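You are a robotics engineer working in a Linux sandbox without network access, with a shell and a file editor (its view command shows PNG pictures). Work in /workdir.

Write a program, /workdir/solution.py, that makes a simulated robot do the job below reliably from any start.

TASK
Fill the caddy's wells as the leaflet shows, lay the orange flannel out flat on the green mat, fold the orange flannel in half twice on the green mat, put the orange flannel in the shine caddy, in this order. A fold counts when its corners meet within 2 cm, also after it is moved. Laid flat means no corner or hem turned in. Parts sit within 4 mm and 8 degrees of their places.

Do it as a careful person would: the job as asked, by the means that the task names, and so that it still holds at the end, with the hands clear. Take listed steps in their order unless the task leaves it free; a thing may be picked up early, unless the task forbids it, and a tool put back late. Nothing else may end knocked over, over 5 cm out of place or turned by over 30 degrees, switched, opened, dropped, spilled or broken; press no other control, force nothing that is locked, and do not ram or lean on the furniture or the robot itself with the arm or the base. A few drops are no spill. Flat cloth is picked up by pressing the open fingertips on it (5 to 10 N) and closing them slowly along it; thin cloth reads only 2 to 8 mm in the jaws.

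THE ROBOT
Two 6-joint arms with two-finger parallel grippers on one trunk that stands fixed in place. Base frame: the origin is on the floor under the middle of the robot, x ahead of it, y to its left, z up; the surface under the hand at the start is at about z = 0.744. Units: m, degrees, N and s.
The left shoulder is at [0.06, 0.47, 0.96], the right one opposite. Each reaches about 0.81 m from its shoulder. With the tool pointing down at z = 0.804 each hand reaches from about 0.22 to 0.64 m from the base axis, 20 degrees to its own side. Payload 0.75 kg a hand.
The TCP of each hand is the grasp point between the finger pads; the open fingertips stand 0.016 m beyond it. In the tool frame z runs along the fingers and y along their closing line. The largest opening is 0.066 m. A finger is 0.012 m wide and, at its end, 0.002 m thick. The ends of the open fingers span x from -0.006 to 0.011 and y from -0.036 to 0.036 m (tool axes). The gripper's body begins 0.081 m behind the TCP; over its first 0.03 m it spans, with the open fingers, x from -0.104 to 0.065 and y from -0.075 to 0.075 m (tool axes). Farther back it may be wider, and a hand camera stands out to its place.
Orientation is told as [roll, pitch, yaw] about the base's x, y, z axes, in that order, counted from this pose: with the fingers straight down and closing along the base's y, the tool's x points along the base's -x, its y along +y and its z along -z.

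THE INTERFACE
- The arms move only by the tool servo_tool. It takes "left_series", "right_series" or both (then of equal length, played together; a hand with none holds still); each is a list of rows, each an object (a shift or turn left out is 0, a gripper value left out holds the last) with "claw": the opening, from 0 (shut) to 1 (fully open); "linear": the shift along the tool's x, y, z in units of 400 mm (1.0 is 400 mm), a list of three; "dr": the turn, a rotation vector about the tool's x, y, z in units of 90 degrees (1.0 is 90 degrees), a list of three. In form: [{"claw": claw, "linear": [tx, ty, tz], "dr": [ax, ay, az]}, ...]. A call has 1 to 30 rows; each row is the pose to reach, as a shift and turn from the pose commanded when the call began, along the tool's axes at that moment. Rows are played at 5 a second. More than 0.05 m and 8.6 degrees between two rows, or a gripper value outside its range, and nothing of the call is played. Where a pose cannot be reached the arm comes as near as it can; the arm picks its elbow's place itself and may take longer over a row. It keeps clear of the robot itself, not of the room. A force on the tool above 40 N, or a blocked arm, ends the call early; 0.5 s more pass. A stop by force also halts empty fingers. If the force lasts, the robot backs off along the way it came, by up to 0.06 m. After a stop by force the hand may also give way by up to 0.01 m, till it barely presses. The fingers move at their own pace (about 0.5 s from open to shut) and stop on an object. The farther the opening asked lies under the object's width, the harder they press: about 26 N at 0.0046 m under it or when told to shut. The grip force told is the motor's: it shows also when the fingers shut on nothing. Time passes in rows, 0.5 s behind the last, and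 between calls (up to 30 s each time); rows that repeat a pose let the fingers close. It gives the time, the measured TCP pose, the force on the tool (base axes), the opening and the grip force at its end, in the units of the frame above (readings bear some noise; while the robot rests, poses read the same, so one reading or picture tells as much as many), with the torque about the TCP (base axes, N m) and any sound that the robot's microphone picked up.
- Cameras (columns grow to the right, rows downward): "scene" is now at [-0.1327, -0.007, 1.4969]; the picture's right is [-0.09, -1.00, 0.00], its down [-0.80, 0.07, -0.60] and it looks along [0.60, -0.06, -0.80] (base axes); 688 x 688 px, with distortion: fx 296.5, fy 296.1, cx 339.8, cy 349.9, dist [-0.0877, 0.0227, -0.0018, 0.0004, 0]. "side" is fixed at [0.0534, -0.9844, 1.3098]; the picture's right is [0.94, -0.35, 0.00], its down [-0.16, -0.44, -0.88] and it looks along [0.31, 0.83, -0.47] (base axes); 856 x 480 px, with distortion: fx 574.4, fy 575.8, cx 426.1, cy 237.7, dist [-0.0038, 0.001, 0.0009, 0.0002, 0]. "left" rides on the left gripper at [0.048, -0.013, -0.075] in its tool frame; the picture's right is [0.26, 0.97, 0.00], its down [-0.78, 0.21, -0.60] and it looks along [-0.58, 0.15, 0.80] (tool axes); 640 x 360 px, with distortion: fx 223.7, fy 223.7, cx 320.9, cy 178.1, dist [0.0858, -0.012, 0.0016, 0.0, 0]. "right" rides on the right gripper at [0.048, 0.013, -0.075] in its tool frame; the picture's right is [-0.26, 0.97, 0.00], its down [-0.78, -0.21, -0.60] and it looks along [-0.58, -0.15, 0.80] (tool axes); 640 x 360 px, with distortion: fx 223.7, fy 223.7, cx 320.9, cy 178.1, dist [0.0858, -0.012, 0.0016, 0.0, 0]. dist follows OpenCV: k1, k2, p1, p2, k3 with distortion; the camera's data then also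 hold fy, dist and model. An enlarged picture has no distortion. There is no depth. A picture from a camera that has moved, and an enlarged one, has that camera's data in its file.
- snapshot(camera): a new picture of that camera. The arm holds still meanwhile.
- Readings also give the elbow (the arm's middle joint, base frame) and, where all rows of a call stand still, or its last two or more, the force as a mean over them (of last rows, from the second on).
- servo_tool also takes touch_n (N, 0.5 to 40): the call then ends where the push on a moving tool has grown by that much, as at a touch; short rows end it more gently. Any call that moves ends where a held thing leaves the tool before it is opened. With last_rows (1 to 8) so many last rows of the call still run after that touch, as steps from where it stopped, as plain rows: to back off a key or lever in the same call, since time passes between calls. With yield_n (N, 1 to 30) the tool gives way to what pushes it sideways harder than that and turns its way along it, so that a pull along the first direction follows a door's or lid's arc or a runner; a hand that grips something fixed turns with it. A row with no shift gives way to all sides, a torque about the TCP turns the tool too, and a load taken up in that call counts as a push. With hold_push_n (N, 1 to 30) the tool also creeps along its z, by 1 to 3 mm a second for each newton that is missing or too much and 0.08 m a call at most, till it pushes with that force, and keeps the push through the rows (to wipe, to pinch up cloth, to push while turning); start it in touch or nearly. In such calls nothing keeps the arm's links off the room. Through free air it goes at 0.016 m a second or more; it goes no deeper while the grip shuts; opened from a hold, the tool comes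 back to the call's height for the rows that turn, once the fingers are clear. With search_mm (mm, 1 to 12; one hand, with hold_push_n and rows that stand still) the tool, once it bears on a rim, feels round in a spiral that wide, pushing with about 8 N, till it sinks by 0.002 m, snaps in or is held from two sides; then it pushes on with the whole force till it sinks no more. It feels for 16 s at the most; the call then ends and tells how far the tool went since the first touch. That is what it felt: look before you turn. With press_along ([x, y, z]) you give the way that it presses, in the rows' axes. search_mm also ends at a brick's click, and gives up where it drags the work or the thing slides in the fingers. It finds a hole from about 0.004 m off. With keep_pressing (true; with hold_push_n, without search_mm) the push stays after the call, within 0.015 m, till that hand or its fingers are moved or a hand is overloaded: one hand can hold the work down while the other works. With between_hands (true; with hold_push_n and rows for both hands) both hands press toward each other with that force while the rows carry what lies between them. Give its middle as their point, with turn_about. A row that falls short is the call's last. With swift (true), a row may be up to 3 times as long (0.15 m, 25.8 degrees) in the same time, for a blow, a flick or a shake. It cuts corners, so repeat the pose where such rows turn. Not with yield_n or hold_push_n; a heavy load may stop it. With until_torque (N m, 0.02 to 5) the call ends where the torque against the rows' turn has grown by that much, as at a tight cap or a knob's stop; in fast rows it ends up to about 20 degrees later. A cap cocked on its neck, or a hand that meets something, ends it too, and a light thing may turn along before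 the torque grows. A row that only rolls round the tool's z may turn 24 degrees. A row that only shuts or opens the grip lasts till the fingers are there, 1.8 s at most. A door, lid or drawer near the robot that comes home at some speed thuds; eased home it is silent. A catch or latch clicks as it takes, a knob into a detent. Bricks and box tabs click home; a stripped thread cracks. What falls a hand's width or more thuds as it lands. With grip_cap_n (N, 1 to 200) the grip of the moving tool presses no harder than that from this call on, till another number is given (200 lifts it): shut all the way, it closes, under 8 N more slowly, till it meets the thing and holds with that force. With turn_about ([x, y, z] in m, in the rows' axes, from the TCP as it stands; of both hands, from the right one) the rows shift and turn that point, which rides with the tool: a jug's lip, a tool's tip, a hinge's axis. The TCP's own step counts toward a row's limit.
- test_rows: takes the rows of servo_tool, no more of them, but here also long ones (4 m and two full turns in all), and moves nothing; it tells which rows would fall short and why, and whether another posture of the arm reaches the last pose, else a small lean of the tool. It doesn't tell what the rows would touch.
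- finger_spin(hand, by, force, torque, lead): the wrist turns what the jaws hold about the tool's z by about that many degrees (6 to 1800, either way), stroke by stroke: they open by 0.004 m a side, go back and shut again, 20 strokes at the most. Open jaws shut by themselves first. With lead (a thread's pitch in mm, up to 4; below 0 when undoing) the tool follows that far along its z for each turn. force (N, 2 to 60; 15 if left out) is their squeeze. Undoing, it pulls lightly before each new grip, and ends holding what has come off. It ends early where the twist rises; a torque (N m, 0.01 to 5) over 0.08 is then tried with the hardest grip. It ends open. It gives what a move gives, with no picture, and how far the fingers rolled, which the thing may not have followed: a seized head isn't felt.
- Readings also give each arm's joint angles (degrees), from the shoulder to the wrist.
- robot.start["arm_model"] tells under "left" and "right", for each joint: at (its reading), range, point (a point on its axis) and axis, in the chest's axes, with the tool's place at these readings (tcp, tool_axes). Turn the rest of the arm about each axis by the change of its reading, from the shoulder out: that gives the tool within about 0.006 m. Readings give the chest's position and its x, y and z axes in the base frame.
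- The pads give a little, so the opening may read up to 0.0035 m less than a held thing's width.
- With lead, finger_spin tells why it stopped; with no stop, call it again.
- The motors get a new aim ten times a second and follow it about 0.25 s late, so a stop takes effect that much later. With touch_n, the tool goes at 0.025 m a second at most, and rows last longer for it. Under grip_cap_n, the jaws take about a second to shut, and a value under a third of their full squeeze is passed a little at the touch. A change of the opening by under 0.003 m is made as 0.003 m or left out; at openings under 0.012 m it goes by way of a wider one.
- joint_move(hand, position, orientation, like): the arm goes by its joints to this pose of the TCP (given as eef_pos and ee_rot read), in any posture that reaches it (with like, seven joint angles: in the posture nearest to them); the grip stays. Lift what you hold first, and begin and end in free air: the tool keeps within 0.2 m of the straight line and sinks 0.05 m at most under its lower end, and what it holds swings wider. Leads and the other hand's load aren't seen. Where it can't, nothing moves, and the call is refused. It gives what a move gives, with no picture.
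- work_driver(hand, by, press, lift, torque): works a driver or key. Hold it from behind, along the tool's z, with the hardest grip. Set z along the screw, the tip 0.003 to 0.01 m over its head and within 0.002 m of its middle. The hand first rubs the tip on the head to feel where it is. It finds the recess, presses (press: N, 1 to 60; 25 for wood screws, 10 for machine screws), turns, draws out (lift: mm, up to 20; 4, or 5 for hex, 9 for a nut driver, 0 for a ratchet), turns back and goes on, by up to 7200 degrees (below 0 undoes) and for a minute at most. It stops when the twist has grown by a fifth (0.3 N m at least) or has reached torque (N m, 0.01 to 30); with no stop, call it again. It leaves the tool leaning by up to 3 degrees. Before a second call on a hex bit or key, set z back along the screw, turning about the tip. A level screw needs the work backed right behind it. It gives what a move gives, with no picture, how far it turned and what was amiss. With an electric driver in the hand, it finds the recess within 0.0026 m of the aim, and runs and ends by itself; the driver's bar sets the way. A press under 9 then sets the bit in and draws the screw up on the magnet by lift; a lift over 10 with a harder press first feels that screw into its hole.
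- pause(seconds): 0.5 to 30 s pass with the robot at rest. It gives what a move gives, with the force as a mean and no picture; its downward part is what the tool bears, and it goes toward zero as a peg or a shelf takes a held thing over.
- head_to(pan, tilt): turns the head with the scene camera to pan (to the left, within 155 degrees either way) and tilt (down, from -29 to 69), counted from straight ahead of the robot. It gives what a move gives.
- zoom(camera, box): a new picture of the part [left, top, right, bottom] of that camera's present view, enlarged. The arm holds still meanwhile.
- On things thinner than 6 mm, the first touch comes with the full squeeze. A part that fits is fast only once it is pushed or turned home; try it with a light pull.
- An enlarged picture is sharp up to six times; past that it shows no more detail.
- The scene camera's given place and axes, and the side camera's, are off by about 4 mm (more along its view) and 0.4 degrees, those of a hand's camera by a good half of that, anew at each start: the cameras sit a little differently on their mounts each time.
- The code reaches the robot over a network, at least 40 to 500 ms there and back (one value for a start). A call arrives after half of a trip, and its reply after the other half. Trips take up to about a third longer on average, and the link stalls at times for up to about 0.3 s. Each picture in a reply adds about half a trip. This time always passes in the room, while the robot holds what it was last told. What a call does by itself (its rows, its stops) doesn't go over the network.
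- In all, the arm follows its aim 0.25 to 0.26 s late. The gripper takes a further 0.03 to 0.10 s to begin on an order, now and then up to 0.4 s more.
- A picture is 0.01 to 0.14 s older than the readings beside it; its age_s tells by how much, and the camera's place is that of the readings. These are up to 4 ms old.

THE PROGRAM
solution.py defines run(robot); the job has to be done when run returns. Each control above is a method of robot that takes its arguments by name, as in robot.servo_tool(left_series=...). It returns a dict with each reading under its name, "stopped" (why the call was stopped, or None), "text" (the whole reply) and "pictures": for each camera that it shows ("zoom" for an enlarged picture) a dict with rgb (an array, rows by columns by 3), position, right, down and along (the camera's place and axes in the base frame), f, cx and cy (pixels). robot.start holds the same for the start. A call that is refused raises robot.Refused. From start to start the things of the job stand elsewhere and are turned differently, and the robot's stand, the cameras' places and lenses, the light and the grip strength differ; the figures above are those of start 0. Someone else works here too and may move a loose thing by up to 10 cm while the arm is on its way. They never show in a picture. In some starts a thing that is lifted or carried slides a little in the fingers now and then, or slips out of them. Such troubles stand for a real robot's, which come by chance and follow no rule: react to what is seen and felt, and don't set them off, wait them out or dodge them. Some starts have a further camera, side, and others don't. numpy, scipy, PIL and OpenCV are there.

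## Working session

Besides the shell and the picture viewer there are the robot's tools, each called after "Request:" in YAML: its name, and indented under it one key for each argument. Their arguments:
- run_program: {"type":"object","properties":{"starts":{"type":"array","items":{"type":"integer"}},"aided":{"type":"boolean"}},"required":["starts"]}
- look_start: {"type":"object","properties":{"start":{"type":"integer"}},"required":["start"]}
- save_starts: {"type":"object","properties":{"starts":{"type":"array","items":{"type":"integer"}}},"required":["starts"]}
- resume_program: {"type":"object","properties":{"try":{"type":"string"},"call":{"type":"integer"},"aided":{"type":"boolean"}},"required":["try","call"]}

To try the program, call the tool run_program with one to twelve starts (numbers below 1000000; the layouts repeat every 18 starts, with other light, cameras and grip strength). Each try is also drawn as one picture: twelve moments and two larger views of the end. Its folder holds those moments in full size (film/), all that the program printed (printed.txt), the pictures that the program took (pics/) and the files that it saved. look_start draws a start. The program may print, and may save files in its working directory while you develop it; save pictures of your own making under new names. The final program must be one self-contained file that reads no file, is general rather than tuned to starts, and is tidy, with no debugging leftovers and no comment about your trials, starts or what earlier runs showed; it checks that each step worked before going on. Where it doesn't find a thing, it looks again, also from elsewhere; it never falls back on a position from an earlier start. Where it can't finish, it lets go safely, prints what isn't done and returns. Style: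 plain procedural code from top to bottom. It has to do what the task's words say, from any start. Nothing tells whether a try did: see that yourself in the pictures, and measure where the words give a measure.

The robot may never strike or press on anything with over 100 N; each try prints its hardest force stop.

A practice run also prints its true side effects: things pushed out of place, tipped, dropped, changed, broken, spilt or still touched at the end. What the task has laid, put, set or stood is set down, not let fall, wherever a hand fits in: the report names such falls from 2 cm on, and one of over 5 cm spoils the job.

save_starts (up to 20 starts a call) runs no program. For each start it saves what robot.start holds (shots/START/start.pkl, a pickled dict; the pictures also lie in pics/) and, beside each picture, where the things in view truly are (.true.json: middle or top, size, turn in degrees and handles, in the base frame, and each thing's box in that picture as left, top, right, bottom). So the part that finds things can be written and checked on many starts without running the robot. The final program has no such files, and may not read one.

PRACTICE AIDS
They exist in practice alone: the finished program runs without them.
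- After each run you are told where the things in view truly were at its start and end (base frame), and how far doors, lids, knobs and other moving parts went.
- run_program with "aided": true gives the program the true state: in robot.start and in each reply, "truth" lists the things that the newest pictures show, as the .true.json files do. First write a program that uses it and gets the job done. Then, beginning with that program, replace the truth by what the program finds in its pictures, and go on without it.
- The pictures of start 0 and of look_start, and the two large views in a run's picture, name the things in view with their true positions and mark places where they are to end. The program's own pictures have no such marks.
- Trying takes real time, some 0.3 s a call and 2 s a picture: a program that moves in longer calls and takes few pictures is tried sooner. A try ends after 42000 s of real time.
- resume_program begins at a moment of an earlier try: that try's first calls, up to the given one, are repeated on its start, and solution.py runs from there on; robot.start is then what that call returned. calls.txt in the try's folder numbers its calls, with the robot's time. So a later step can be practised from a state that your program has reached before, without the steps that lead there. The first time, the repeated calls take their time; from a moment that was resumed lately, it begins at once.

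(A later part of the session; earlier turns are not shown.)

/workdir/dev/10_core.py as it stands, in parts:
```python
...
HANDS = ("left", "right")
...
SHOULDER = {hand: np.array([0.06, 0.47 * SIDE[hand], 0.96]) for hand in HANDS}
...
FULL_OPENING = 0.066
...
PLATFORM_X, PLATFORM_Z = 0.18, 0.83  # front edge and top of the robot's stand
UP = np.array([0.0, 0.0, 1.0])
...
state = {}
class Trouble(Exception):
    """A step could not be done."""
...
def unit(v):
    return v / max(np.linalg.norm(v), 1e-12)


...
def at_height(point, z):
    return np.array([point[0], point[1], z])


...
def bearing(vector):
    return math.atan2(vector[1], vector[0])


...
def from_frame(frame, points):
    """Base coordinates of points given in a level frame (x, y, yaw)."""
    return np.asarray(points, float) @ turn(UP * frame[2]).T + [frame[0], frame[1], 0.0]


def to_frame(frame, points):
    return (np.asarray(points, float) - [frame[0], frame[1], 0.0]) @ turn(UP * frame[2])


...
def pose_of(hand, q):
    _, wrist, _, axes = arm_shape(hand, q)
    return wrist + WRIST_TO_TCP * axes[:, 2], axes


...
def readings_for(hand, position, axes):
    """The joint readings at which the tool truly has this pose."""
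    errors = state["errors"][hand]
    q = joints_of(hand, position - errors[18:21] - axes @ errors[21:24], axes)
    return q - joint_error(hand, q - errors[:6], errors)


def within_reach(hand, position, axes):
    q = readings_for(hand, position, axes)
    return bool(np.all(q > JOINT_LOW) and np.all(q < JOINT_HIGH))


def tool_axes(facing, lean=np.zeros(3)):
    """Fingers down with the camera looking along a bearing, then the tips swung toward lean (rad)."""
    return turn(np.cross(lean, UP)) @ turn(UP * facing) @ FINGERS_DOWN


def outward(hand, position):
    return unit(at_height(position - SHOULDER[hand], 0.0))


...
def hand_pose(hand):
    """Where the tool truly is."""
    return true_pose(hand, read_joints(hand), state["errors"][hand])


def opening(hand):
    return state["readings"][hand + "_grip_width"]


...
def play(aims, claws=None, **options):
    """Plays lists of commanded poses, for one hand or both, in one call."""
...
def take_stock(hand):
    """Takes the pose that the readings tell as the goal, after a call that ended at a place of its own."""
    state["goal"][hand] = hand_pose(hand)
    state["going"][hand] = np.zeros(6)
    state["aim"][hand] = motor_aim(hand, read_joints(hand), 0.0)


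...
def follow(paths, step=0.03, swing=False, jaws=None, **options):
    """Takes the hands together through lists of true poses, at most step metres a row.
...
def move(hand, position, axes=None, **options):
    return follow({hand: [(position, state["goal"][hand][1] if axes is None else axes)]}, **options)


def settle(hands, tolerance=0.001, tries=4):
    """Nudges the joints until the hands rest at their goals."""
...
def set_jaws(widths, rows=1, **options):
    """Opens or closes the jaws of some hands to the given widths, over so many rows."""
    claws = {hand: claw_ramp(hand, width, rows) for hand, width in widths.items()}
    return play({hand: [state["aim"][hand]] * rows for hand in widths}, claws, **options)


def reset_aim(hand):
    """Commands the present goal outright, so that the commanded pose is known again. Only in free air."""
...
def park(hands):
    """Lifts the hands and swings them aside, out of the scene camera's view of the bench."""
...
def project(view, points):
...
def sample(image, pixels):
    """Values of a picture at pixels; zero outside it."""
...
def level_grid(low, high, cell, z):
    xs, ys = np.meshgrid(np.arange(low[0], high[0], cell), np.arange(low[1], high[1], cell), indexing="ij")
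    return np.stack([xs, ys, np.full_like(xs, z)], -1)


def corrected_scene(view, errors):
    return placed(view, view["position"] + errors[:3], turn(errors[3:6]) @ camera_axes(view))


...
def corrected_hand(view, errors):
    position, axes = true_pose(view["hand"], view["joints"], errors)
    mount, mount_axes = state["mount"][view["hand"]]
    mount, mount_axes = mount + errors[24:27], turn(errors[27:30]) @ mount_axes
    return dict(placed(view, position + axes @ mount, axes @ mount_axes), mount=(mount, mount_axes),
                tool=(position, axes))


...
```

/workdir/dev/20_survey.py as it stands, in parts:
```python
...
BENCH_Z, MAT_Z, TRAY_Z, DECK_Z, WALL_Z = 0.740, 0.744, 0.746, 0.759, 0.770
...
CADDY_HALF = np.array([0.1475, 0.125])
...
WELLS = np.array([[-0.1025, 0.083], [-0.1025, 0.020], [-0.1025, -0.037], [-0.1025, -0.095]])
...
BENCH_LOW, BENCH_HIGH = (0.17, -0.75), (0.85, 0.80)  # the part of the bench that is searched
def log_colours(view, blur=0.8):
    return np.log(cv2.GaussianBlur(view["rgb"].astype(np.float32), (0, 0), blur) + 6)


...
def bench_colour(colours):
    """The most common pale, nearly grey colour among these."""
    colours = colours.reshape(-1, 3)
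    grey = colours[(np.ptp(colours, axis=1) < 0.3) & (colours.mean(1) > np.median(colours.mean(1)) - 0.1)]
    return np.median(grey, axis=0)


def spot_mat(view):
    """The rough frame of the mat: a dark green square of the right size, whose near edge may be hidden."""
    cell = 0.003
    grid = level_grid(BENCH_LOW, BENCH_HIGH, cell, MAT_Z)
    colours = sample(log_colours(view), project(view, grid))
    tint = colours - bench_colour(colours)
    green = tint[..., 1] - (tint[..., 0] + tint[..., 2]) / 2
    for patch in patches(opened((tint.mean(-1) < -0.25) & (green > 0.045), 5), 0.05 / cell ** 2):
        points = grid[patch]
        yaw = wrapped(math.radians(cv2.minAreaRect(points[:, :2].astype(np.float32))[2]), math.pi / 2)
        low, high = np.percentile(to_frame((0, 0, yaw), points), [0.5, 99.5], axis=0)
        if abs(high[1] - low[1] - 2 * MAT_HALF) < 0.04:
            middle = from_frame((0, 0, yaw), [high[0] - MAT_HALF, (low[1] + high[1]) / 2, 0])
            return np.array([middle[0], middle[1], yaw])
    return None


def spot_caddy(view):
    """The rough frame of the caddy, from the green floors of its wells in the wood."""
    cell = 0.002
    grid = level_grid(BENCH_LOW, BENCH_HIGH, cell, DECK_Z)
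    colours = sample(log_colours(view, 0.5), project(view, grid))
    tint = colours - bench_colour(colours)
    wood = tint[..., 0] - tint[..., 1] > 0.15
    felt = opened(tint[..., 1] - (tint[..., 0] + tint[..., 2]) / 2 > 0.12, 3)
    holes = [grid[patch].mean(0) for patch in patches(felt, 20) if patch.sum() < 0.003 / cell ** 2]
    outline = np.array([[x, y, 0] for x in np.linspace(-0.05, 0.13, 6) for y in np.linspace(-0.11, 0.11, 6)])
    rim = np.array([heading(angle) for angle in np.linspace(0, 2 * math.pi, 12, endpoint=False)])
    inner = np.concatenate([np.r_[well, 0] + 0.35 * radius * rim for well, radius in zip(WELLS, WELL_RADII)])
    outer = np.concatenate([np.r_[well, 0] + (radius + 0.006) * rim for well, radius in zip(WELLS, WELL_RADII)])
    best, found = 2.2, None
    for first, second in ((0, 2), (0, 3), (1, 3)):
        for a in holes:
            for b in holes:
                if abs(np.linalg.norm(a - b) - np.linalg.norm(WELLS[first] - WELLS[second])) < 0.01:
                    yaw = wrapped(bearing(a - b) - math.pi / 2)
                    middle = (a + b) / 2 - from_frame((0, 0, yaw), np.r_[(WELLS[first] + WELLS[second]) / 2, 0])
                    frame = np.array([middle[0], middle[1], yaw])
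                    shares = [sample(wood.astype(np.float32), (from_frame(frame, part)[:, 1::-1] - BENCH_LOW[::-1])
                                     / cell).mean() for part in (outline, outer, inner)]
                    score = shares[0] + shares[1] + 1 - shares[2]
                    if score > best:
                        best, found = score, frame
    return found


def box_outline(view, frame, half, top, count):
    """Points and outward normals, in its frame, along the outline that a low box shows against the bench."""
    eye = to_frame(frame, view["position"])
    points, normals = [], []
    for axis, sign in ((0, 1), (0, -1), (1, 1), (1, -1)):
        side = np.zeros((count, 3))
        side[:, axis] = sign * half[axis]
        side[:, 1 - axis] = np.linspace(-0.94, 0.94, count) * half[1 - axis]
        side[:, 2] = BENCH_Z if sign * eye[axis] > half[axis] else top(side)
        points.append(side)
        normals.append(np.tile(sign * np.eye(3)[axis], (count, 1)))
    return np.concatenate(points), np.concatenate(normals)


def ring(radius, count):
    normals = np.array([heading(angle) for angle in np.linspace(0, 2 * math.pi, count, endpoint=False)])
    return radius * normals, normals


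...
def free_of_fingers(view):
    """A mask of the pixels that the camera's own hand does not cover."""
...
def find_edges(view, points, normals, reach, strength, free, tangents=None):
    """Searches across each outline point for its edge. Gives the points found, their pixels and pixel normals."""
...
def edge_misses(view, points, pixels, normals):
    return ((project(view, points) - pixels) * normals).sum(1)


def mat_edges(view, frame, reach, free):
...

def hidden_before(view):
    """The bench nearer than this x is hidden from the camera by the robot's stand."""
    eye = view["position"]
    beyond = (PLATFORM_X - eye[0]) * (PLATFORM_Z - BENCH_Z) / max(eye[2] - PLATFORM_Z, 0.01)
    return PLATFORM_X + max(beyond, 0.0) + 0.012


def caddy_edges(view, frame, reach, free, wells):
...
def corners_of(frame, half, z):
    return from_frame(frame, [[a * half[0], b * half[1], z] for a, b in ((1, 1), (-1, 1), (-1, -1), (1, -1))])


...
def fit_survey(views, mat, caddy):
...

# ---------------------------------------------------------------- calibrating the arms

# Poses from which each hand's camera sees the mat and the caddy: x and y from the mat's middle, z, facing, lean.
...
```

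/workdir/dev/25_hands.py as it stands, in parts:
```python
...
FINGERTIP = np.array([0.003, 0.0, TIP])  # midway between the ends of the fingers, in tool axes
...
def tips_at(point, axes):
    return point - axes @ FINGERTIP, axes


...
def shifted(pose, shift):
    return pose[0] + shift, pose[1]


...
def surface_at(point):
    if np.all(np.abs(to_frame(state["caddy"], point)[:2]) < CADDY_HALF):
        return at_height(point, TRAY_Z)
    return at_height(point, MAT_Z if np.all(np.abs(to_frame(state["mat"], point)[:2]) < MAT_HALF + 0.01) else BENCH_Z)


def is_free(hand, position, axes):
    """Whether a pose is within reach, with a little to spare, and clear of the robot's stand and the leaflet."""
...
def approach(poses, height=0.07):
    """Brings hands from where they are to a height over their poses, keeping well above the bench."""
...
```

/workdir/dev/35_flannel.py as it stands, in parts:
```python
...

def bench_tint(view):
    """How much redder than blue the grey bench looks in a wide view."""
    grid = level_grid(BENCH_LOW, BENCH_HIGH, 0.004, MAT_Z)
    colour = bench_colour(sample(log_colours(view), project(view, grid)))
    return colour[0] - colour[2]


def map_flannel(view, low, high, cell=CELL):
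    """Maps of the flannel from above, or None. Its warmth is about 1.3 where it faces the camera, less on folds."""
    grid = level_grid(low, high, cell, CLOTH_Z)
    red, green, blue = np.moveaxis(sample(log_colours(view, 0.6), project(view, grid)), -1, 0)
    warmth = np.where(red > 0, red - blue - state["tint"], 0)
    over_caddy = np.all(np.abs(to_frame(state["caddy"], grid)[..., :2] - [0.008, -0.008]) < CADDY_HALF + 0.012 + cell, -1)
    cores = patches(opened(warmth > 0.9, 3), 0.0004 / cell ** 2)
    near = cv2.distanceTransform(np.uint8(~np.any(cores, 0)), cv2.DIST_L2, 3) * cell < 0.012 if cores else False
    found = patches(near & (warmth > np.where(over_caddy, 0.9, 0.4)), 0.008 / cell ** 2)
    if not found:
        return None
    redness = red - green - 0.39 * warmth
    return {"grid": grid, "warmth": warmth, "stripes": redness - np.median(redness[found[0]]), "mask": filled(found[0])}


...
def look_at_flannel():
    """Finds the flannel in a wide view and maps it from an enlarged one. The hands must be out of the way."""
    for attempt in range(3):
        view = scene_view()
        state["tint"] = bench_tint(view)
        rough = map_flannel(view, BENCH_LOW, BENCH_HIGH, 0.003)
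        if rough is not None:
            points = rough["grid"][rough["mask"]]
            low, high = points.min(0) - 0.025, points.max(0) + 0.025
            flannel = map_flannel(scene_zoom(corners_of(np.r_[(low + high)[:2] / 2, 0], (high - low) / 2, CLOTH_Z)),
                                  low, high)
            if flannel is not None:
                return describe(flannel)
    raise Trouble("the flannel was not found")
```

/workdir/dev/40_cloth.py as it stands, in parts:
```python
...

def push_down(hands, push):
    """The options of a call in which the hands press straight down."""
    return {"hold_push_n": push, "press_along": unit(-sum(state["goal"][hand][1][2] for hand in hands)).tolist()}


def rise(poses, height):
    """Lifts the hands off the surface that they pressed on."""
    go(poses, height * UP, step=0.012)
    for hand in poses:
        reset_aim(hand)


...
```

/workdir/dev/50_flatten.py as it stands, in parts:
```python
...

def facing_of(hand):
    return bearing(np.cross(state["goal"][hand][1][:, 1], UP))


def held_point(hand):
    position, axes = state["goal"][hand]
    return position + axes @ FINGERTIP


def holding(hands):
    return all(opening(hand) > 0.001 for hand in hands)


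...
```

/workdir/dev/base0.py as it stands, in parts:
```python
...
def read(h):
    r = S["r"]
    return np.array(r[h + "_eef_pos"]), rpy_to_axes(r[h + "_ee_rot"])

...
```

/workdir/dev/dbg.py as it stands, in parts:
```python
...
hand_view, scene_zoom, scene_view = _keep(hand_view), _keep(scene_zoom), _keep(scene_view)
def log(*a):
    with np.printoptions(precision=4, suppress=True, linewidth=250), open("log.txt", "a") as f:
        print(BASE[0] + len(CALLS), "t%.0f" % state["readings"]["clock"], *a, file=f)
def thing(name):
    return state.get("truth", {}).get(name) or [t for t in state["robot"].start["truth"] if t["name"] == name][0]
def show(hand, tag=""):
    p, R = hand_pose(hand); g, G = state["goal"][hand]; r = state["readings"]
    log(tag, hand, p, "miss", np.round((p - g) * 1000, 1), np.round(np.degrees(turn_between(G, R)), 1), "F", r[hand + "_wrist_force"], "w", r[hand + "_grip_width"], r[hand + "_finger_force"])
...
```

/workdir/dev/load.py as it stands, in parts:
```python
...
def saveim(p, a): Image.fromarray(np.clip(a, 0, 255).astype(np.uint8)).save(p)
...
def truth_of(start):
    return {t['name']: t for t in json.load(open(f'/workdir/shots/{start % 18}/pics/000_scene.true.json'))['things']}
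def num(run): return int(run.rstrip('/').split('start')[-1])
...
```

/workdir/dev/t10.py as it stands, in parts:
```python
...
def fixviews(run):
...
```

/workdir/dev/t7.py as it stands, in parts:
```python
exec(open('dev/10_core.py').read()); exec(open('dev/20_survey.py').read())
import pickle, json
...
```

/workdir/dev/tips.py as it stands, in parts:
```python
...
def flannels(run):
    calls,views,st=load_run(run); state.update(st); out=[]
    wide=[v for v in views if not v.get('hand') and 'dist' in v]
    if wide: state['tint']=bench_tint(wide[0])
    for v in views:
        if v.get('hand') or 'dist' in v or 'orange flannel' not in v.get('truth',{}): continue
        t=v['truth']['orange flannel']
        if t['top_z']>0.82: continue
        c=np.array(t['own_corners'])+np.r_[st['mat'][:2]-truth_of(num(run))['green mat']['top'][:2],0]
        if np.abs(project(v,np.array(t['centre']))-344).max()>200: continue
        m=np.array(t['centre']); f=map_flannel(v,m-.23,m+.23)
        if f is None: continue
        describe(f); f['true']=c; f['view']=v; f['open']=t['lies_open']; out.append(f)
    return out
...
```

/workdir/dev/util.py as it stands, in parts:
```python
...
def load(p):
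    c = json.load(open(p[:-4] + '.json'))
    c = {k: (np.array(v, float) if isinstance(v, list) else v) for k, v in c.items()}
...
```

View /workdir/pics/m.png

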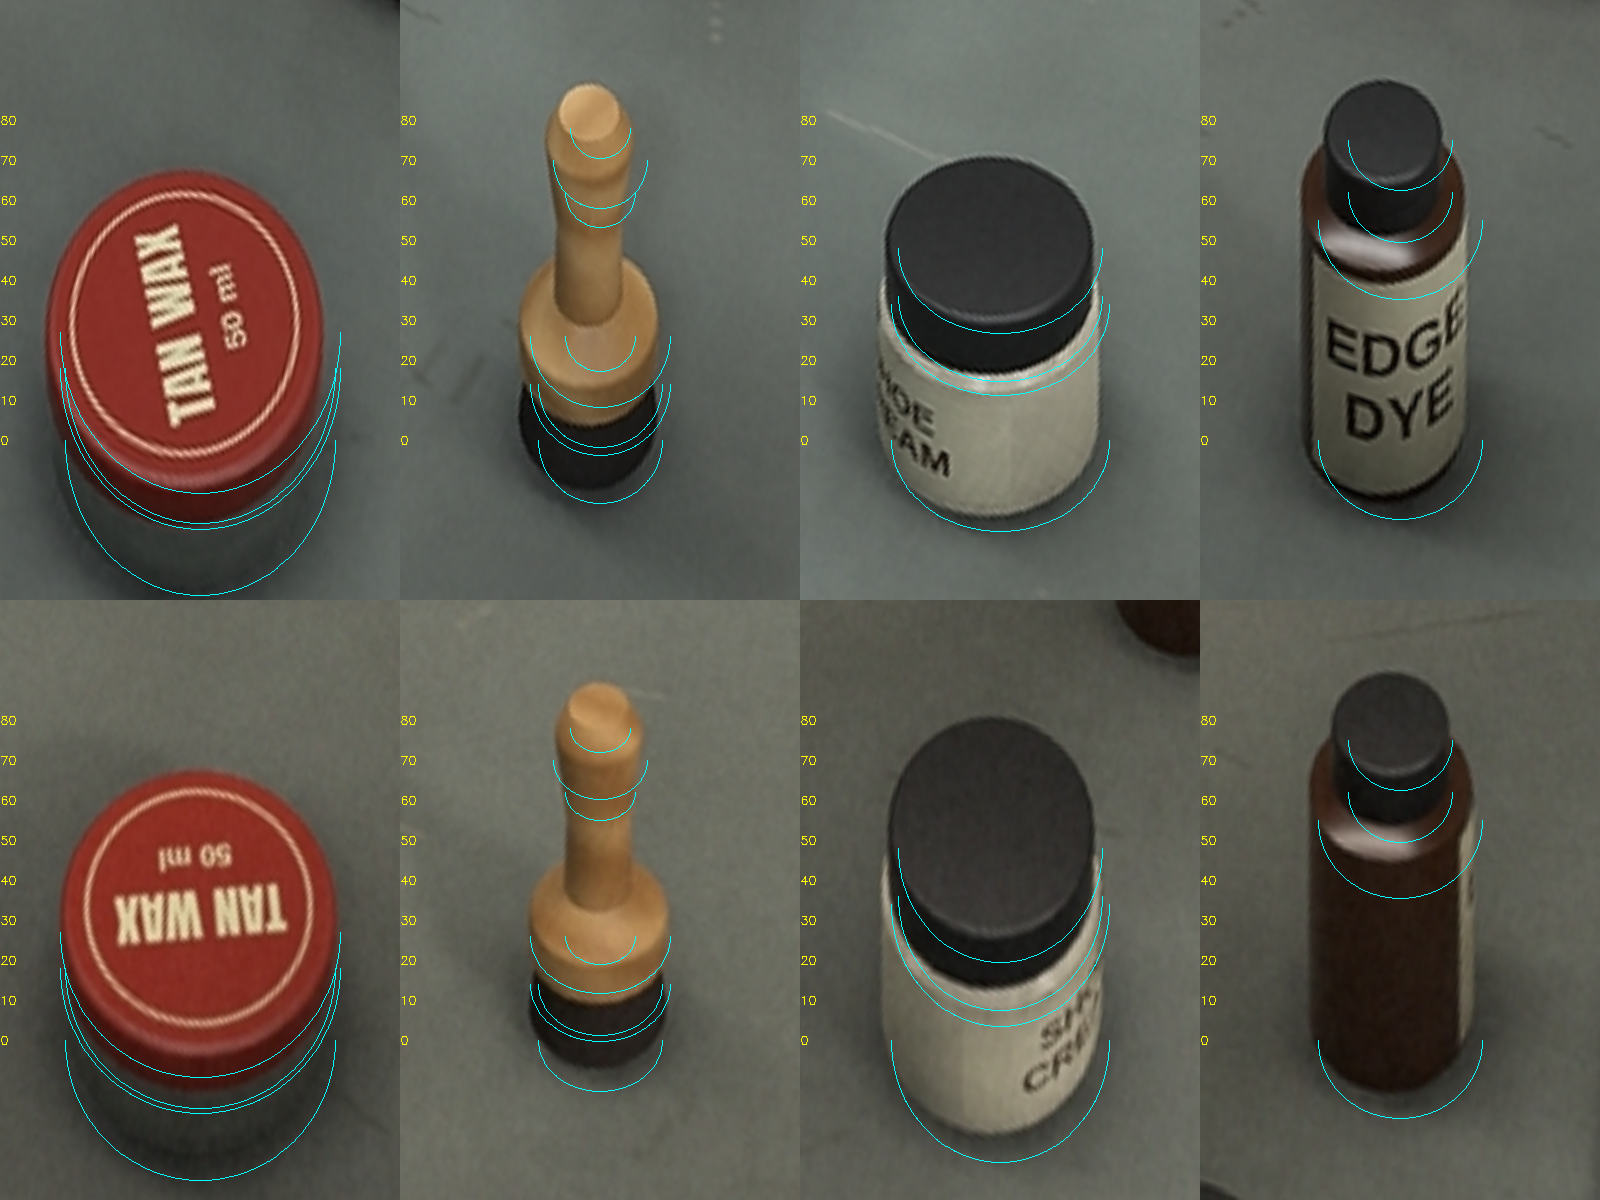

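```bash
cd /workdir && python3 - <<'EOF'
p='dev/20_survey.py'; s=open(p).read()
old=s[s.index("def spot_caddy(view):"):s.index("def box_outline(")]
new='''def spot_caddy(view):
    """The rough frame of the caddy: a wooden oblong of the right size, whose near edge may be hidden."""
    cell = 0.003
    grid = level_grid(BENCH_LOW, BENCH_HIGH, cell, DECK_Z)
    colours = sample(log_colours(view), project(view, grid))
    tint = colours - bench_colour(colours)
    wood = np.where((tint[..., 0] - tint[..., 1] > 0.15) & (tint[..., 0] - tint[..., 2] < 1.0), 1.0, -1.0)
    wood = np.pad(wood * (grid[..., 0] > hidden_before(view)), ((20, 0), (0, 0))).astype(np.float32)
    best, found = 0.5, None
    for yaw in np.radians(np.arange(-30, 31, 2)):
        offsets = level_grid((-70 * cell,) * 2, (70.5 * cell,) * 2, cell, 0.0)
        beyond = (np.abs(to_frame((0, 0, yaw), offsets)[..., :2]) - CADDY_HALF).max(-1)
        pattern = (-np.sign(beyond) * (np.abs(beyond) < 0.02)).astype(np.float32)
        scores = cv2.filter2D(wood, -1, pattern / np.abs(pattern).sum(), borderType=cv2.BORDER_CONSTANT)[20:]
        if scores.max() > best:
            best, found = scores.max(), np.r_[grid.reshape(-1, 3)[scores.argmax(), :2], yaw]
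    return found


'''
new=new.replace("wood = np.pad(wood * (grid[..., 0] > hidden_before(view)), ((20, 0), (0, 0))).astype(np.float32)","wood = np.float32(wood * (grid[..., 0] > hidden_before(view)))").replace("borderType=cv2.BORDER_CONSTANT)[20:]","borderType=cv2.BORDER_CONSTANT)").replace("best, found = 0.5, None","best, found = 0.4, None")
s=s.replace(old,new)
s=s.replace('''# ---------------------------------------------------------------- calibrating the arms
''','''def fit_caddy(view, frame, wells, reaches):
    """The frame of the caddy that fits its edges in a picture and how much higher it seems than it is, or None."""
    guess, free = np.r_[frame, 0.0], free_of_fingers(view)
    for reach in reaches:
        seen = dict(view, position=view["position"] - guess[3] * UP)
        points, pixels, normals = caddy_edges(seen, guess[:3], reach, free, wells if reach < 20 else ())
        view["colours"] = seen["colours"]
        if len(points) < 15:
            return None
        fit = least_squares(lambda x: np.r_[edge_misses(view, from_frame(x, points) + x[3] * UP, pixels, normals),
                                            x[3] / 0.001, (x[:3] - frame) / [0.02, 0.02, 0.1]],
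                            guess, loss="soft_l1", f_scale=max(0.7, reach / 8), x_scale=0.005)
        guess = fit.x
    return guess if np.sum(np.abs(fit.fun[:-4]) < 1.5) > 30 else None


def find_caddy(wells):
    """Finds the caddy anew, given the numbers of its empty wells. The hands must be out of the way."""
    for _ in range(3):
        rough = spot_caddy(scene_view())
        if rough is not None:
            found = fit_caddy(scene_zoom(corners_of(rough, CADDY_HALF + 0.03, DECK_Z)), rough, wells, (22, 10, 5, 4))
            if found is not None:
                state["caddy"] = found[:3]
                return
    raise Trouble("the caddy was not found")


# ---------------------------------------------------------------- calibrating the arms
''')
open(p,'w').write(s)

p='dev/40_cloth.py'; s=open(p).read()
old=s[s.index("def push_down("):s.index("def rise(")]
s=s.replace(old,'')
open(p,'w').write(s)
open('dev/25_hands.py','a').write('''

def push_down(hands, push):
    """The options of a call in which the hands press straight down."""
    down = np.zeros(3)
    for hand in hands:
        high, low = (pose_of(hand, readings_for(hand, *shifted(state["goal"][hand], z * UP))) for z in (0.0, -0.01))
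        down += unit(low[0] - high[0]) @ state["aim"][hand][1]
    return {"hold_push_n": push, "press_along": unit(down).tolist()}
''')
EOF
cat > dev/30_parts.py <<'EOF'


# ---------------------------------------------------------------- seeing the parts

# The parts in the order of the leaflet and of the wells. "grip" is the height of the fingertips over a part's foot,
# "band" a ring of one colour (foot, top, radius, colour), and "looks" lists rings (height, radius, colour): seen from
# above at a part's top, else from the side. Each ring with a "not" lies outside the part.
PARTS = [
    {"name": "wax tin", "radius": 0.028, "height": 0.027, "grip": 0.017, "band": (0.018, 0.0262, 0.028, "red"),
     "looks": [(0.027, 0.025, "red"), (0.027, 0.016, "red"), (0.022, 0.033, "not red")]},
    {"name": "dauber", "radius": 0.014, "height": 0.078, "grip": 0.019, "band": (0.018, 0.027, 0.014, "wood"),
     "looks": [(0.078, 0.005, "wood"), (0.060, 0.007, "wood"), (0.045, 0.006, "wood"), (0.026, 0.013, "wood"),
               (0.009, 0.013, "black"), (0.052, 0.012, "not wood")]},
    {"name": "cream jar", "radius": 0.022, "height": 0.048, "grip": 0.020, "band": (0.036, 0.0473, 0.021, "black"),
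     "looks": [(0.048, 0.018, "black"), (0.048, 0.008, "black"), (0.030, 0.022, "cream"), (0.012, 0.022, "cream"),
               (0.046, 0.026, "not black")]},
    {"name": "edge dye bottle", "radius": 0.0165, "height": 0.075, "grip": 0.026,
     "band": (0.062, 0.0745, 0.0118, "black"),
     "looks": [(0.075, 0.009, "black"), (0.066, 0.0118, "black"), (0.053, 0.0165, "brown"), (0.035, 0.0165, "label"),
               (0.012, 0.0165, "label"), (0.074, 0.017, "not black")]}]


def between(values, low, high):
    return np.clip((values - low) / (high - low), 0, 1)


def likeness(colours, bench, name):
    """How much colours look like a named one, from 0 to 1."""
    if name.startswith("not "):
        return 1 - likeness(colours, bench, name[4:])
    red, green, blue = np.moveaxis(colours - bench, -1, 0)
    light, rosy, warm = (red + green + blue) / 3, red - green, red - blue
    brown = between(rosy, 0.15, 0.35) * between(light, -0.2, -0.45)
    return {"red": between(rosy, 0.6, 0.9) * between(green - blue, 0.5, 0.3),
            "wood": between(warm, 0.3, 0.5) * between(warm, 1.15, 0.95) * between(rosy, 0.6, 0.45)
            * between(light, -0.6, -0.4),
            "black": between(light, -0.25, -0.5) * between(np.abs(rosy), 0.3, 0.15),
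            "cream": between(light + 2 * warm, 0.15, 0.4) * between(warm, 0.45, 0.3),
            "brown": brown, "label": np.maximum(brown, between(warm, 0.05, 0.14) * between(warm, 0.5, 0.35))}[name]


def spot_part(view, part, low, high, foot=BENCH_Z):
    """Where a part stands between two corners of the bench, or None."""
    colours = log_colours(view)
    places = level_grid(low, high, 0.003, foot).reshape(-1, 3)
    toward = at_height(view["position"], foot) - places
    facing = np.arctan2(toward[:, 1], toward[:, 0])
    scores = np.zeros(len(places))
    for height, radius, name in part["looks"]:
        angles = (range(0, 360, 45) if height == part["height"] else (-100, -80, 80, 100) if name.startswith("not")
                  else (-50, -25, 0, 25, 50))
        turned = facing[:, None] + np.radians(angles)
        points = places[:, None] + np.stack([radius * np.cos(turned), radius * np.sin(turned), height + 0 * turned], -1)
        like = sample(likeness(colours, state["bench"], name) + 1e-3, project(view, points)).mean(1)
        hidden = places[:, 0] - radius < hidden_before(view, foot + height)
        scores += np.log(0.1 + 0.9 * np.where(hidden, np.maximum(like, 0.4), like)) / len(part["looks"])
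    state["score"] = math.exp(scores.max())
    return places[scores.argmax()] if scores.max() > math.log(0.5) else None


def fit_part(view, part, place, reaches):
    """Where a part's foot is, from the outline of its band in a close picture; None if it isn't near that place."""
    foot, top, radius, name = part["band"]
    free = free_of_fingers(view)

    def strength(inner, outer):
        return np.maximum(likeness(inner, state["bench"], name) - likeness(outer, state["bench"], name) - 0.3, 0)

    for reach in reaches:
        points, normals = ring(radius, 48)
        points[:, 2] = np.where(normals @ (view["position"] - place) > radius, foot, top)
        good, pixels, across = find_edges(view, place + points, normals, reach, strength, free)
        if good.sum() < 12:
            return None
        fit = least_squares(lambda x: edge_misses(view, at_height(x, place[2]) + points[good], pixels, across),
                            place[:2], loss="cauchy", f_scale=max(1.0, reach / 5), x_scale=0.002)
        place = at_height(fit.x, place[2])
    state["fit"] = (good.sum(), np.sum(np.abs(fit.fun) < 2), np.median(np.abs(fit.fun)))
    return place if np.sum(np.abs(fit.fun) < 2) >= 16 else None


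def look_at_parts(parts):
    """Where these parts stand on the bench, and the things that the fingers must keep off: x, y, radius and top."""
    low, high = np.array([PLATFORM_X + 0.02, -0.14]), np.array([0.62, state["mat"][1] + 0.57])
    for _ in range(3):
        wide = scene_view()
        state["bench"] = bench_seen(wide)
        view = scene_zoom(corners_of(np.r_[(low + high) / 2, 0], (high - low) / 2, BENCH_Z + 0.03))
        places = [spot_part(view, part, low, high) for part in parts]
        if places[0] is not None:
            things = [np.r_[place[:2], part["radius"], BENCH_Z + part["height"]]
                      for part, place in zip(parts[1:], places[1:]) if place is not None]
            heap = map_flannel(wide, BENCH_LOW, BENCH_HIGH, 0.003)
            if heap is not None:
                things += [np.r_[point[:2], 0.0, BENCH_Z + 0.03] for point in heap["grid"][heap["mask"]][::20]]
            return places[0], things
    raise Trouble(f"the {parts[0]['name']} was not found")


def close_look(hand, part, place):
    """Where a part under a hand stands, as the hand's camera sees it, or None."""
    view = hand_view(hand)
    state["bench"] = bench_seen(view)
    rough = spot_part(view, part, place[:2] - 0.012, place[:2] + 0.0121, place[2])
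    return None if rough is None else fit_part(view, part, rough, (8, 4, 3))


# ---------------------------------------------------------------- filling the wells

CLEAR_Z = BENCH_Z + 0.095  # over the tallest part


def open_width(part):
    return min(2 * part["radius"] + 0.018, FULL_OPENING)


def holds(hand, part):
    return abs(opening(hand) - 2 * part["radius"] + 0.0015) < 0.005


def finger_room(part, place, facing, things):
    """How far the open fingers round a part stay from other things."""
    room = 0.015
    for x, y, radius, top in things:
        rise = top - place[2] - part["grip"]
        if rise > -0.005:
            along, across = np.abs(to_frame(np.r_[place[:2], facing], [x, y, 0])[:2])
            room = min(room, np.hypot(max(along - 0.008 - 0.3 * rise, 0),
                                      max(across - open_width(part) / 2 - 0.004 - 0.55 * rise, 0)) - radius)
    return room


def grip_facing(hand, part, place, things):
    """The way to face that leaves the fingers most room, with the wrist rolled little."""
    natural = bearing(outward(hand, place))
    options = [(finger_room(part, place, natural + roll, things) - 0.002 * abs(roll), natural + roll)
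               for roll in np.radians(np.arange(-90, 91, 10))
               if is_free(hand, *tips_at(place + part["grip"] * UP, tool_axes(natural + roll)))]
    return max(options)[1] if options else natural


def over(hand, point, axes):
    """The pose with the fingertips at a point, drawn toward the shoulder if the arm can't reach that."""
    position = tips_at(point, axes)[0]
    for _ in range(20):
        if not within_reach(hand, position, axes):
            position = position - 0.004 * outward(hand, position)
    return position, axes


def pick(hand, part, place, things):
    """Grips a standing part. Gives its foot's place in the tool's axes, or None with the hand up and open."""
    axes = tool_axes(grip_facing(hand, part, place, things))
    set_jaws({hand: open_width(part)})
    approach({hand: over(hand, at_height(place, CLEAR_Z), axes)}, 0.0)
    for height in (part["height"] + 0.012, None):
        place = close_look(hand, part, place)
        log("CLOSE", hand, place, state["score"], state.get("fit"))
        if place is None:
            break
        if height is not None:
            move(hand, *tips_at(place + height * UP, axes), step=0.015)
            continue
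        move(hand, *tips_at(at_height(place, held_point(hand)[2]), axes))
        settle([hand], 0.0015, 2)
        if move(hand, *tips_at(place + part["grip"] * UP, axes), step=0.01)["stopped"]:
            break
        settle([hand], 0.001, 2)
        set_jaws({hand: 0.0}, 2)
        position, axes = hand_pose(hand)
        show(hand, "gripped")
        if holds(hand, part):
            return (place - position) @ axes * [1, 0, 1]
        set_jaws({hand: open_width(part)})
    move(hand, *over(hand, at_height(held_point(hand), CLEAR_Z), axes), step=0.015)
    return None


def carry(hand, foot, points, axes, **options):
    """Takes a held part's foot through points."""
    return follow({hand: [over(hand, point + axes @ (FINGERTIP - foot), axes) for point in points]}, **options)


def release(hand, part):
    set_jaws({hand: open_width(part)}, 2)
    move(hand, *over(hand, at_height(held_point(hand), CLEAR_Z + 0.01), state["goal"][hand][1]), step=0.015)


def stand_on_mat(hand, part, foot, spot, things):
    """Carries a held part over the others and stands it at a spot. False if it was lost on the way."""
    position, axes = state["goal"][hand]
    carry(hand, foot, [at_height(position + axes @ foot, CLEAR_Z)], axes, step=0.02)
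    axes = tool_axes(grip_facing(hand, part, spot, things))
    if holds(hand, part):
        carry(hand, foot, [at_height(spot, CLEAR_Z)], axes, step=0.03)
    if holds(hand, part):
        carry(hand, foot, [spot + 0.015 * UP], axes, step=0.015)
        carry(hand, foot, [spot], axes, step=0.004)
    held = holds(hand, part)
    show(hand, "stood")
    release(hand, part)
    return held


def insert(number, foot):
    """Carries the part in the right hand to its well and sinks it in. Gives the well's place, or None."""
    part, hand = PARTS[number], "right"
    position, axes = state["goal"][hand]
    frame = np.r_[state["caddy"], 0.0]

    def well(z):
        return from_frame(frame, np.r_[WELLS[number], z + frame[3]])

    def foot_z():
        position, axes = hand_pose(hand)
        return (position + axes @ foot)[2] - frame[3]

    carry(hand, foot, [at_height(position + axes @ foot, CLEAR_Z)], axes, step=0.02)
    axes = tool_axes(frame[2] + math.pi / 2)
    carry(hand, foot, [well(CLEAR_Z)], axes, step=0.03)
    for height, reaches in ((0.03, (16, 8, 4)), (0.006, (6, 3, 3))):
        carry(hand, foot, [well(DECK_Z + height)], axes, step=0.015)
        view = hand_view(hand)
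        frame = fit_caddy(view, frame[:3], range(number, 4), reaches)
        log("CADDY", frame, state["caddy"], opening(hand))
        if frame is None or not holds(hand, part):
            return None
        seen = fit_part(view, part, view["tool"][0] + view["tool"][1] @ foot, (8, 4, 3))
        log("INHAND", foot, seen is not None and (seen - view["tool"][0]) @ view["tool"][1], state.get("fit"))
    carry(hand, foot, [well(DECK_Z + 0.004)], axes)
    settle([hand], 0.0005)
    show(hand, "over well")
    carry(hand, foot, [well(DECK_Z - 0.006)], axes, step=0.002)
    show(hand, "tried %.4f" % foot_z())
    if foot_z() > DECK_Z - 0.0035:
        reply = play({hand: [state["aim"][hand]] * 3}, search_mm=4, **push_down([hand], 6.0))
        log("SEARCH", reply["text"][:300].replace("\n", " "))
        take_stock(hand)
    else:
        carry(hand, foot, [well(TRAY_Z)], axes, step=0.003)
    show(hand, "seated %.4f" % foot_z())
    return well(TRAY_Z) if foot_z() < DECK_Z - 0.007 else None


def fill_well(number):
    """The left hand stands a part on the mat, where the right hand takes it to its well."""
    part = PARTS[number]
    spot = np.array([max(0.32, state["mat"][0] - 0.14), -0.015, MAT_Z])
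    place = None
    for _ in range(6):
        if place is None:
            park(HANDS)
            find_caddy(range(number, 4))
            place, things = look_at_parts(PARTS[number:])
            log("SEEN", part["name"], place, thing(part["name"])["centre"], state["caddy"])
        if np.linalg.norm((place - SHOULDER["right"])[:2]) > 0.57:
            foot = pick("left", part, surface_at(place), things)
            place = spot if foot is not None and stand_on_mat("left", part, foot, spot, things) else None
            if place is None:
                continue
            park(["left"])
        foot, place = pick("right", part, surface_at(place), things), None
        if foot is None:
            continue
        well = insert(number, foot)
        if well is None:
            reset_aim("right")
            stand_on_mat("right", part, foot, spot, things)
            continue
        release("right", part)
        reset_aim("right")
        seen = close_look("right", part, well)
        log("CHECK", well, seen, state["score"], state["fit"], thing(part["name"]))
        if seen is not None and np.linalg.norm(seen - well) < 0.004:
            return
    raise Trouble(f"the {part['name']} is not in its well")
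EOF
python3 - <<'EOF'
p='/workdir/dev/20_survey.py'; s=open(p).read()
s=s.replace('''def hidden_before(view):
    """The bench nearer than this x is hidden from the camera by the robot's stand."""
    eye = view["position"]
    beyond = (PLATFORM_X - eye[0]) * (PLATFORM_Z - BENCH_Z) / max(eye[2] - PLATFORM_Z, 0.01)''','''def hidden_before(view, z=BENCH_Z):
    """What lies at this height and nearer than this x is hidden from the camera by the robot's stand."""
    eye = view["position"]
    beyond = (PLATFORM_X - eye[0]) * (PLATFORM_Z - z) / max(eye[2] - PLATFORM_Z, 0.01)''')
open(p,'w').write(s)
p='/workdir/dev/35_flannel.py'; s=open(p).read()
old=s[s.index("def bench_tint(view):"):s.index("def map_flannel(")]
s=s.replace(old,'')
s=s.replace('red - blue - state["tint"]','red - blue - state["bench"][0] + state["bench"][2]').replace('state["tint"] = bench_tint(view)','state["bench"] = bench_seen(view)')
open(p,'w').write(s)
p='/workdir/dev/20_survey.py'; s=open(p).read()
s=s.replace('''def spot_mat(view):''','''def bench_seen(view):
    """The colour of the grey bench in a wide view."""
    pixels = project(view, level_grid((PLATFORM_X + 0.06, BENCH_LOW[1]), BENCH_HIGH, 0.005, BENCH_Z).reshape(-1, 3))
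    return bench_colour(sample(log_colours(view), pixels[sample(free_of_fingers(view), pixels) > 0.99]))


def spot_mat(view):''')
open(p,'w').write(s)
p='/workdir/dev/50_flatten.py'; s=open(p).read()
old=s[s.index("def facing_of(hand):"):s.index("def holding(hands):")]
s=s.replace(old,''); open(p,'w').write(s)
open('/workdir/dev/25_hands.py','a').write('\n\n'+old.rstrip()+'\n')
p='/workdir/dev/tips.py'; s=open(p).read()
s=s.replace("state['tint']=bench_tint(wide[0])","state['bench']=bench_seen(wide[0])"); open(p,'w').write(s)
EOF
cat > dev/t18.py <<'EOF'
exec(open('dev/t10.py').read().split("if __name__")[0])
for run in sorted(glob.glob('runs/005*')):
    calls,views,st=fixviews(run); t=time.time(); a,b=spot_mat(views[0]),spot_caddy(views[0]); t=time.time()-t; fit_survey(views[1:3],a,b)
    T=truth_of(num(run)); print(run,'caddy',b,state['caddy'],'%.1fs'%t, fit_caddy(corrected_scene(views[2],state['scene errors']),b,(),(22,10,5,4)))
    state['bench']=bench_seen(views[0]); v=corrected_scene(views[3],state['scene errors'])
    for part in PARTS:
        t=time.time(); p=spot_part(v,part,(.2,-.14),(.62,state['mat'][1]+.57)); print('   ',part['name'][:6],p if p is None else np.round((p-T[part['name']]['centre'])[:2]*1000),'%.2f %.1fs'%(state['score'],time.time()-t),end='')
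    print()
    for h in HANDS: print('   bench',h,[np.round(bench_seen(corrected_hand(v,np.zeros(30))),2) for v in views if v.get('hand')==h and 'dist' in v][:4])
for s in range(18):
    st=pickle.load(open(f'shots/{s}/start.pkl','rb')); T=truth_of(s); b=spot_caddy(st['pictures']['scene']); print(s,b if b is None else (b-np.r_[np.array(T['green mat']['top'][:2])+[-.01,-.325],0]).round(3),end='; ')
EOF
python3 dev/t18.py
```

```text
runs/005_start10 caddy [ 0.473 -0.444  0.   ] [ 0.4886 -0.4572 -0.0007] 0.2s [ 0.4883 -0.4567 -0.0008  0.0007]
    wax ti [0. 1.] 0.86 0.1s    dauber [-2. -1.] 0.98 0.2s    cream  [5. 0.] 0.88 0.1s    edge d [4. 2.] 0.96 0.2s
   bench left [array([4.8 , 4.83, 4.73], dtype=float32), array([4.81, 4.83, 4.73], dtype=float32), array([4.89, 4.91, 4.82], dtype=float32), array([4.89, 4.91, 4.81], dtype=float32)]
   bench right [array([4.91, 4.94, 4.87], dtype=float32), array([4.77, 4.8 , 4.71], dtype=float32), array([4.61, 4.62, 4.53], dtype=float32), array([4.71, 4.73, 4.65], dtype=float32)]
runs/005_start14 caddy [ 0.35  -0.255  0.   ] [ 0.3291 -0.2586  0.0025] 0.2s [ 0.35   -0.2586  0.003  -0.0003]
    wax ti [-5.  0.] 0.86 0.1s    dauber [-4.  1.] 0.81 0.1s    cream  [-8. -2.] 0.80 0.1s    edge d [-4.  3.] 0.85 0.1s
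   bench left [array([5.  , 5.04, 5.01], dtype=float32), array([5.06, 5.07, 5.04], dtype=float32), array([4.98, 5.01, 4.98], dtype=float32), array([4.99, 5.04, 5.01], dtype=float32)]
   bench right [array([4.93, 4.99, 4.98], dtype=float32), array([4.9 , 4.94, 4.91], dtype=float32), array([4.71, 4.75, 4.71], dtype=float32), array([4.78, 4.82, 4.77], dtype=float32)]
runs/005_start18 caddy [ 0.395 -0.45   0.   ] [ 0.3846 -0.4572  0.0015] 0.2s [ 0.3847 -0.457   0.0014  0.0003]
    wax ti [0. 3.] 0.94 0.1s    dauber [-4.  0.] 0.71 0.2s    cream  [-1.  3.] 0.87 0.1s    edge d [4. 4.] 0.80 0.2s
   bench left [array([5.2 , 5.25, 5.23], dtype=float32), array([5.28, 5.31, 5.29], dtype=float32), array([5.08, 5.07, 5.02], dtype=float32), array([5.01, 5.06, 5.04], dtype=float32)]
   bench right [array([5.15, 5.17, 5.16], dtype=float32), array([5.03, 5.06, 5.03], dtype=float32), array([4.8 , 4.81, 4.74], dtype=float32), array([5.14, 5.14, 5.1 ], dtype=float32)]
runs/005_start23 caddy [ 0.422 -0.264  0.   ] [ 0.4308 -0.2647 -0.0043] 0.2s [ 0.4306 -0.2643 -0.0043  0.0008]
    wax ti [ 1. -5.] 0.87 0.1s    dauber [-2. -4.] 1.00 0.1s    cream  [-4. -5.] 0.93 0.1s    edge d [-1. -3.] 0.97 0.1s
   bench left [array([4.81, 4.89, 4.89], dtype=float32), array([4.82, 4.89, 4.88], dtype=float32), array([4.89, 4.91, 4.87], dtype=float32), array([4.93, 5.  , 5.  ], dtype=float32)]
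   bench right [array([5.17, 5.21, 5.21], dtype=float32), array([4.69, 4.75, 4.73], dtype=float32), array([4.73, 4.77, 4.76], dtype=float32), array([4.75, 4.8 , 4.79], dtype=float32)]
runs/005_start34 caddy [ 0.47  -0.306  0.   ] [ 0.4811 -0.3111 -0.0006] 0.2s [ 0.4809 -0.3108 -0.0005  0.0007]
    wax ti [-3.  1.] 0.87 0.1s    dauber [-5. -3.] 0.98 0.1s    cream  [-2. -2.] 0.89 0.1s    edge d [0. 3.] 0.84 0.1s
   bench left [array([4.85, 4.9 , 4.88], dtype=float32), array([4.87, 4.92, 4.89], dtype=float32), array([4.92, 4.93, 4.92], dtype=float32), array([4.89, 4.95, 4.95], dtype=float32)]
   bench right [array([4.84, 4.89, 4.88], dtype=float32), array([4.92, 4.95, 4.91], dtype=float32), array([4.82, 4.86, 4.82], dtype=float32), array([4.84, 4.88, 4.84], dtype=float32)]
runs/005_start4 caddy [ 0.473 -0.447  0.   ] [ 0.4853 -0.4568 -0.0002] 0.2s [ 0.4852 -0.4564 -0.0006  0.0004]
    wax ti [1. 3.] 0.95 0.1s    dauber [0. 3.] 0.95 0.1s    cream  [3. 1.] 0.94 0.1s    edge d [5. 5.] 0.90 0.1s
   bench left [array([4.65, 4.75, 4.72], dtype=float32), array([4.91, 4.99, 4.96], dtype=float32), array([4.72, 4.76, 4.7 ], dtype=float32), array([4.69, 4.76, 4.72], dtype=float32)]
   bench right [array([5.1 , 5.11, 5.05], dtype=float32), array([4.83, 4.86, 4.78], dtype=float32), array([4.83, 4.85, 4.78], dtype=float32), array([4.87, 4.91, 4.84], dtype=float32)]
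0 [0.007 0.007 0.   ]; 1 [-0.003  0.001  0.   ]; 2 [-0.004  0.016  0.   ]; 3 [-0.007  0.011  0.   ]; 4 [-0.012  0.013  0.   ]; 5 [-0.016  0.011  0.   ]; 6 [-0.001 -0.003  0.   ]; 7 [-0.004  0.007  0.   ]; 8 [-0.007  0.     0.   ]; 9 [-0.004  0.002  0.   ]; 10 [-0.015  0.016  0.   ]; 11 [-0.013  0.001  0.   ]; 12 [0.019 0.005 0.   ]; 13 [-0.004  0.011  0.   ]; 14 [0.015 0.005 0.   ]; 15 [-0.004 -0.002  0.   ]; 16 [-0.015  0.013  0.   ]; 17 [-0.003  0.013  0.   ]; 
```

```bash
cd /workdir && python3 - <<'EOF'
p='dev/20_survey.py'; s=open(p).read()
s=s.replace("    grid = level_grid(BENCH_LOW, BENCH_HIGH, cell, DECK_Z)\n    colours = sample(log_colours(view), project(view, grid))\n    tint = colours - bench_colour(colours)\n    wood = np.where","    grid = level_grid(BENCH_LOW, BENCH_HIGH, cell, DECK_Z)\n    colours = sample(log_colours(view), project(view, grid))\n    tint = colours - bench_colour(colours)\n    wood = np.where")
s=s.replace("- CADDY_HALF).max(-1)\n        pattern = (-np.sign(beyond) * (np.abs(beyond) < 0.02))","- CADDY_HALF - (0.011, 0.008)).max(-1)\n        pattern = (-np.sign(beyond) * (np.abs(beyond) < 0.015))")
open(p,'w').write(s)
EOF
cat > dev/t18.py <<'EOF'
exec(open('dev/t10.py').read().split("if __name__")[0])
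ims=[]
for run in sorted(glob.glob('runs/005*'))+['runs/009_start0','runs/009_start11']:
    calls,views,st=fixviews(run); a,b=spot_mat(views[0]),spot_caddy(views[0]); res=fit_survey(views[1:3],a,b)
    T=truth_of(num(run)); m=np.r_[T['green mat']['top'][:2],0]; print(run[-8:],'rough',a-m,b-state['caddy'],'fit',state['mat']-m,state['caddy']-m+[.01,.325,0],len(res),(abs(res)>1.5).sum(), fit_caddy(corrected_scene(views[2],state['scene errors']),b,(),(22,10,5,4))[:3]-state['caddy'])
    if num(run) in (0,14):
        v=corrected_scene(views[1],state['scene errors']); im=v['rgb'].copy()
        for u in mat_edges(v,state['mat'],4,free_of_fingers(v))[1]: cv2.circle(im,tuple(int(round(a)) for a in u),2,(255,0,255),-1)
        ims.append(im)
saveim('pics/m.png',np.hstack(ims))
for s in range(18):
    st=pickle.load(open(f'shots/{s}/start.pkl','rb')); T=truth_of(s); b=spot_caddy(st['pictures']['scene']); print(s,b if b is None else (b-np.r_[np.array(T['green mat']['top'][:2])+[-.01,-.325],0]).round(3),end='; ')
EOF
python3 dev/t18.py
```

```text
_start10 rough [-0.016  0.006  0.   ] [-0.0091  0.0043  0.0006] fit [ 0.0036  0.0033 -0.0008] [ 0.0031  0.0027 -0.0006] 346 3 [-0.0002  0.0005  0.    ]
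_start14 rough [0.002  0.0025 0.    ] [ 0.012  -0.0054 -0.0025] fit [-0.0013  0.0015  0.0015] [-0.006   0.0014  0.0025] 232 7 [ 0.0002 -0.     -0.    ]
_start18 rough [-0.003   0.0035  0.    ] [ 0.0043 -0.0019 -0.0014] fit [-0.002   0.0035  0.0019] [-0.0003  0.0029  0.0014] 336 0 [ 0.0001  0.0002 -0.    ]
_start23 rough [-0.008 -0.005  0.   ] [ 0.0034 -0.0054 -0.0308] fit [-0.0027 -0.0043 -0.0042] [-0.0044 -0.0046 -0.0041] 307 2 [-0.0002  0.0004 -0.0003]
_start34 rough [-0.01   -0.0015  0.    ] [ 0.0011 -0.0039  0.0005] fit [-0.0041 -0.0009  0.0013] [-0.0041 -0.0011 -0.0005] 297 0 [-0.0001  0.0003 -0.    ]
5_start4 rough [-0.013   0.0045  0.    ] [-0.0032  0.0007  0.0003] fit [0.0005 0.0039 0.0016] [ 0.0002  0.0033 -0.0003] 364 0 [-0.0001  0.0004 -0.0003]Traceback (most recent call last):
  File "/workdir/dev/t18.py", line 4, in <module>
    calls,views,st=fixviews(run); a,b=spot_mat(views[0]),spot_caddy(views[0]); res=fit_survey(views[1:3],a,b)
                   ~~~~~~~~^^^^^
  File "<string>", line 12, in fixviews
KeyError: 'right_grip_width'
```

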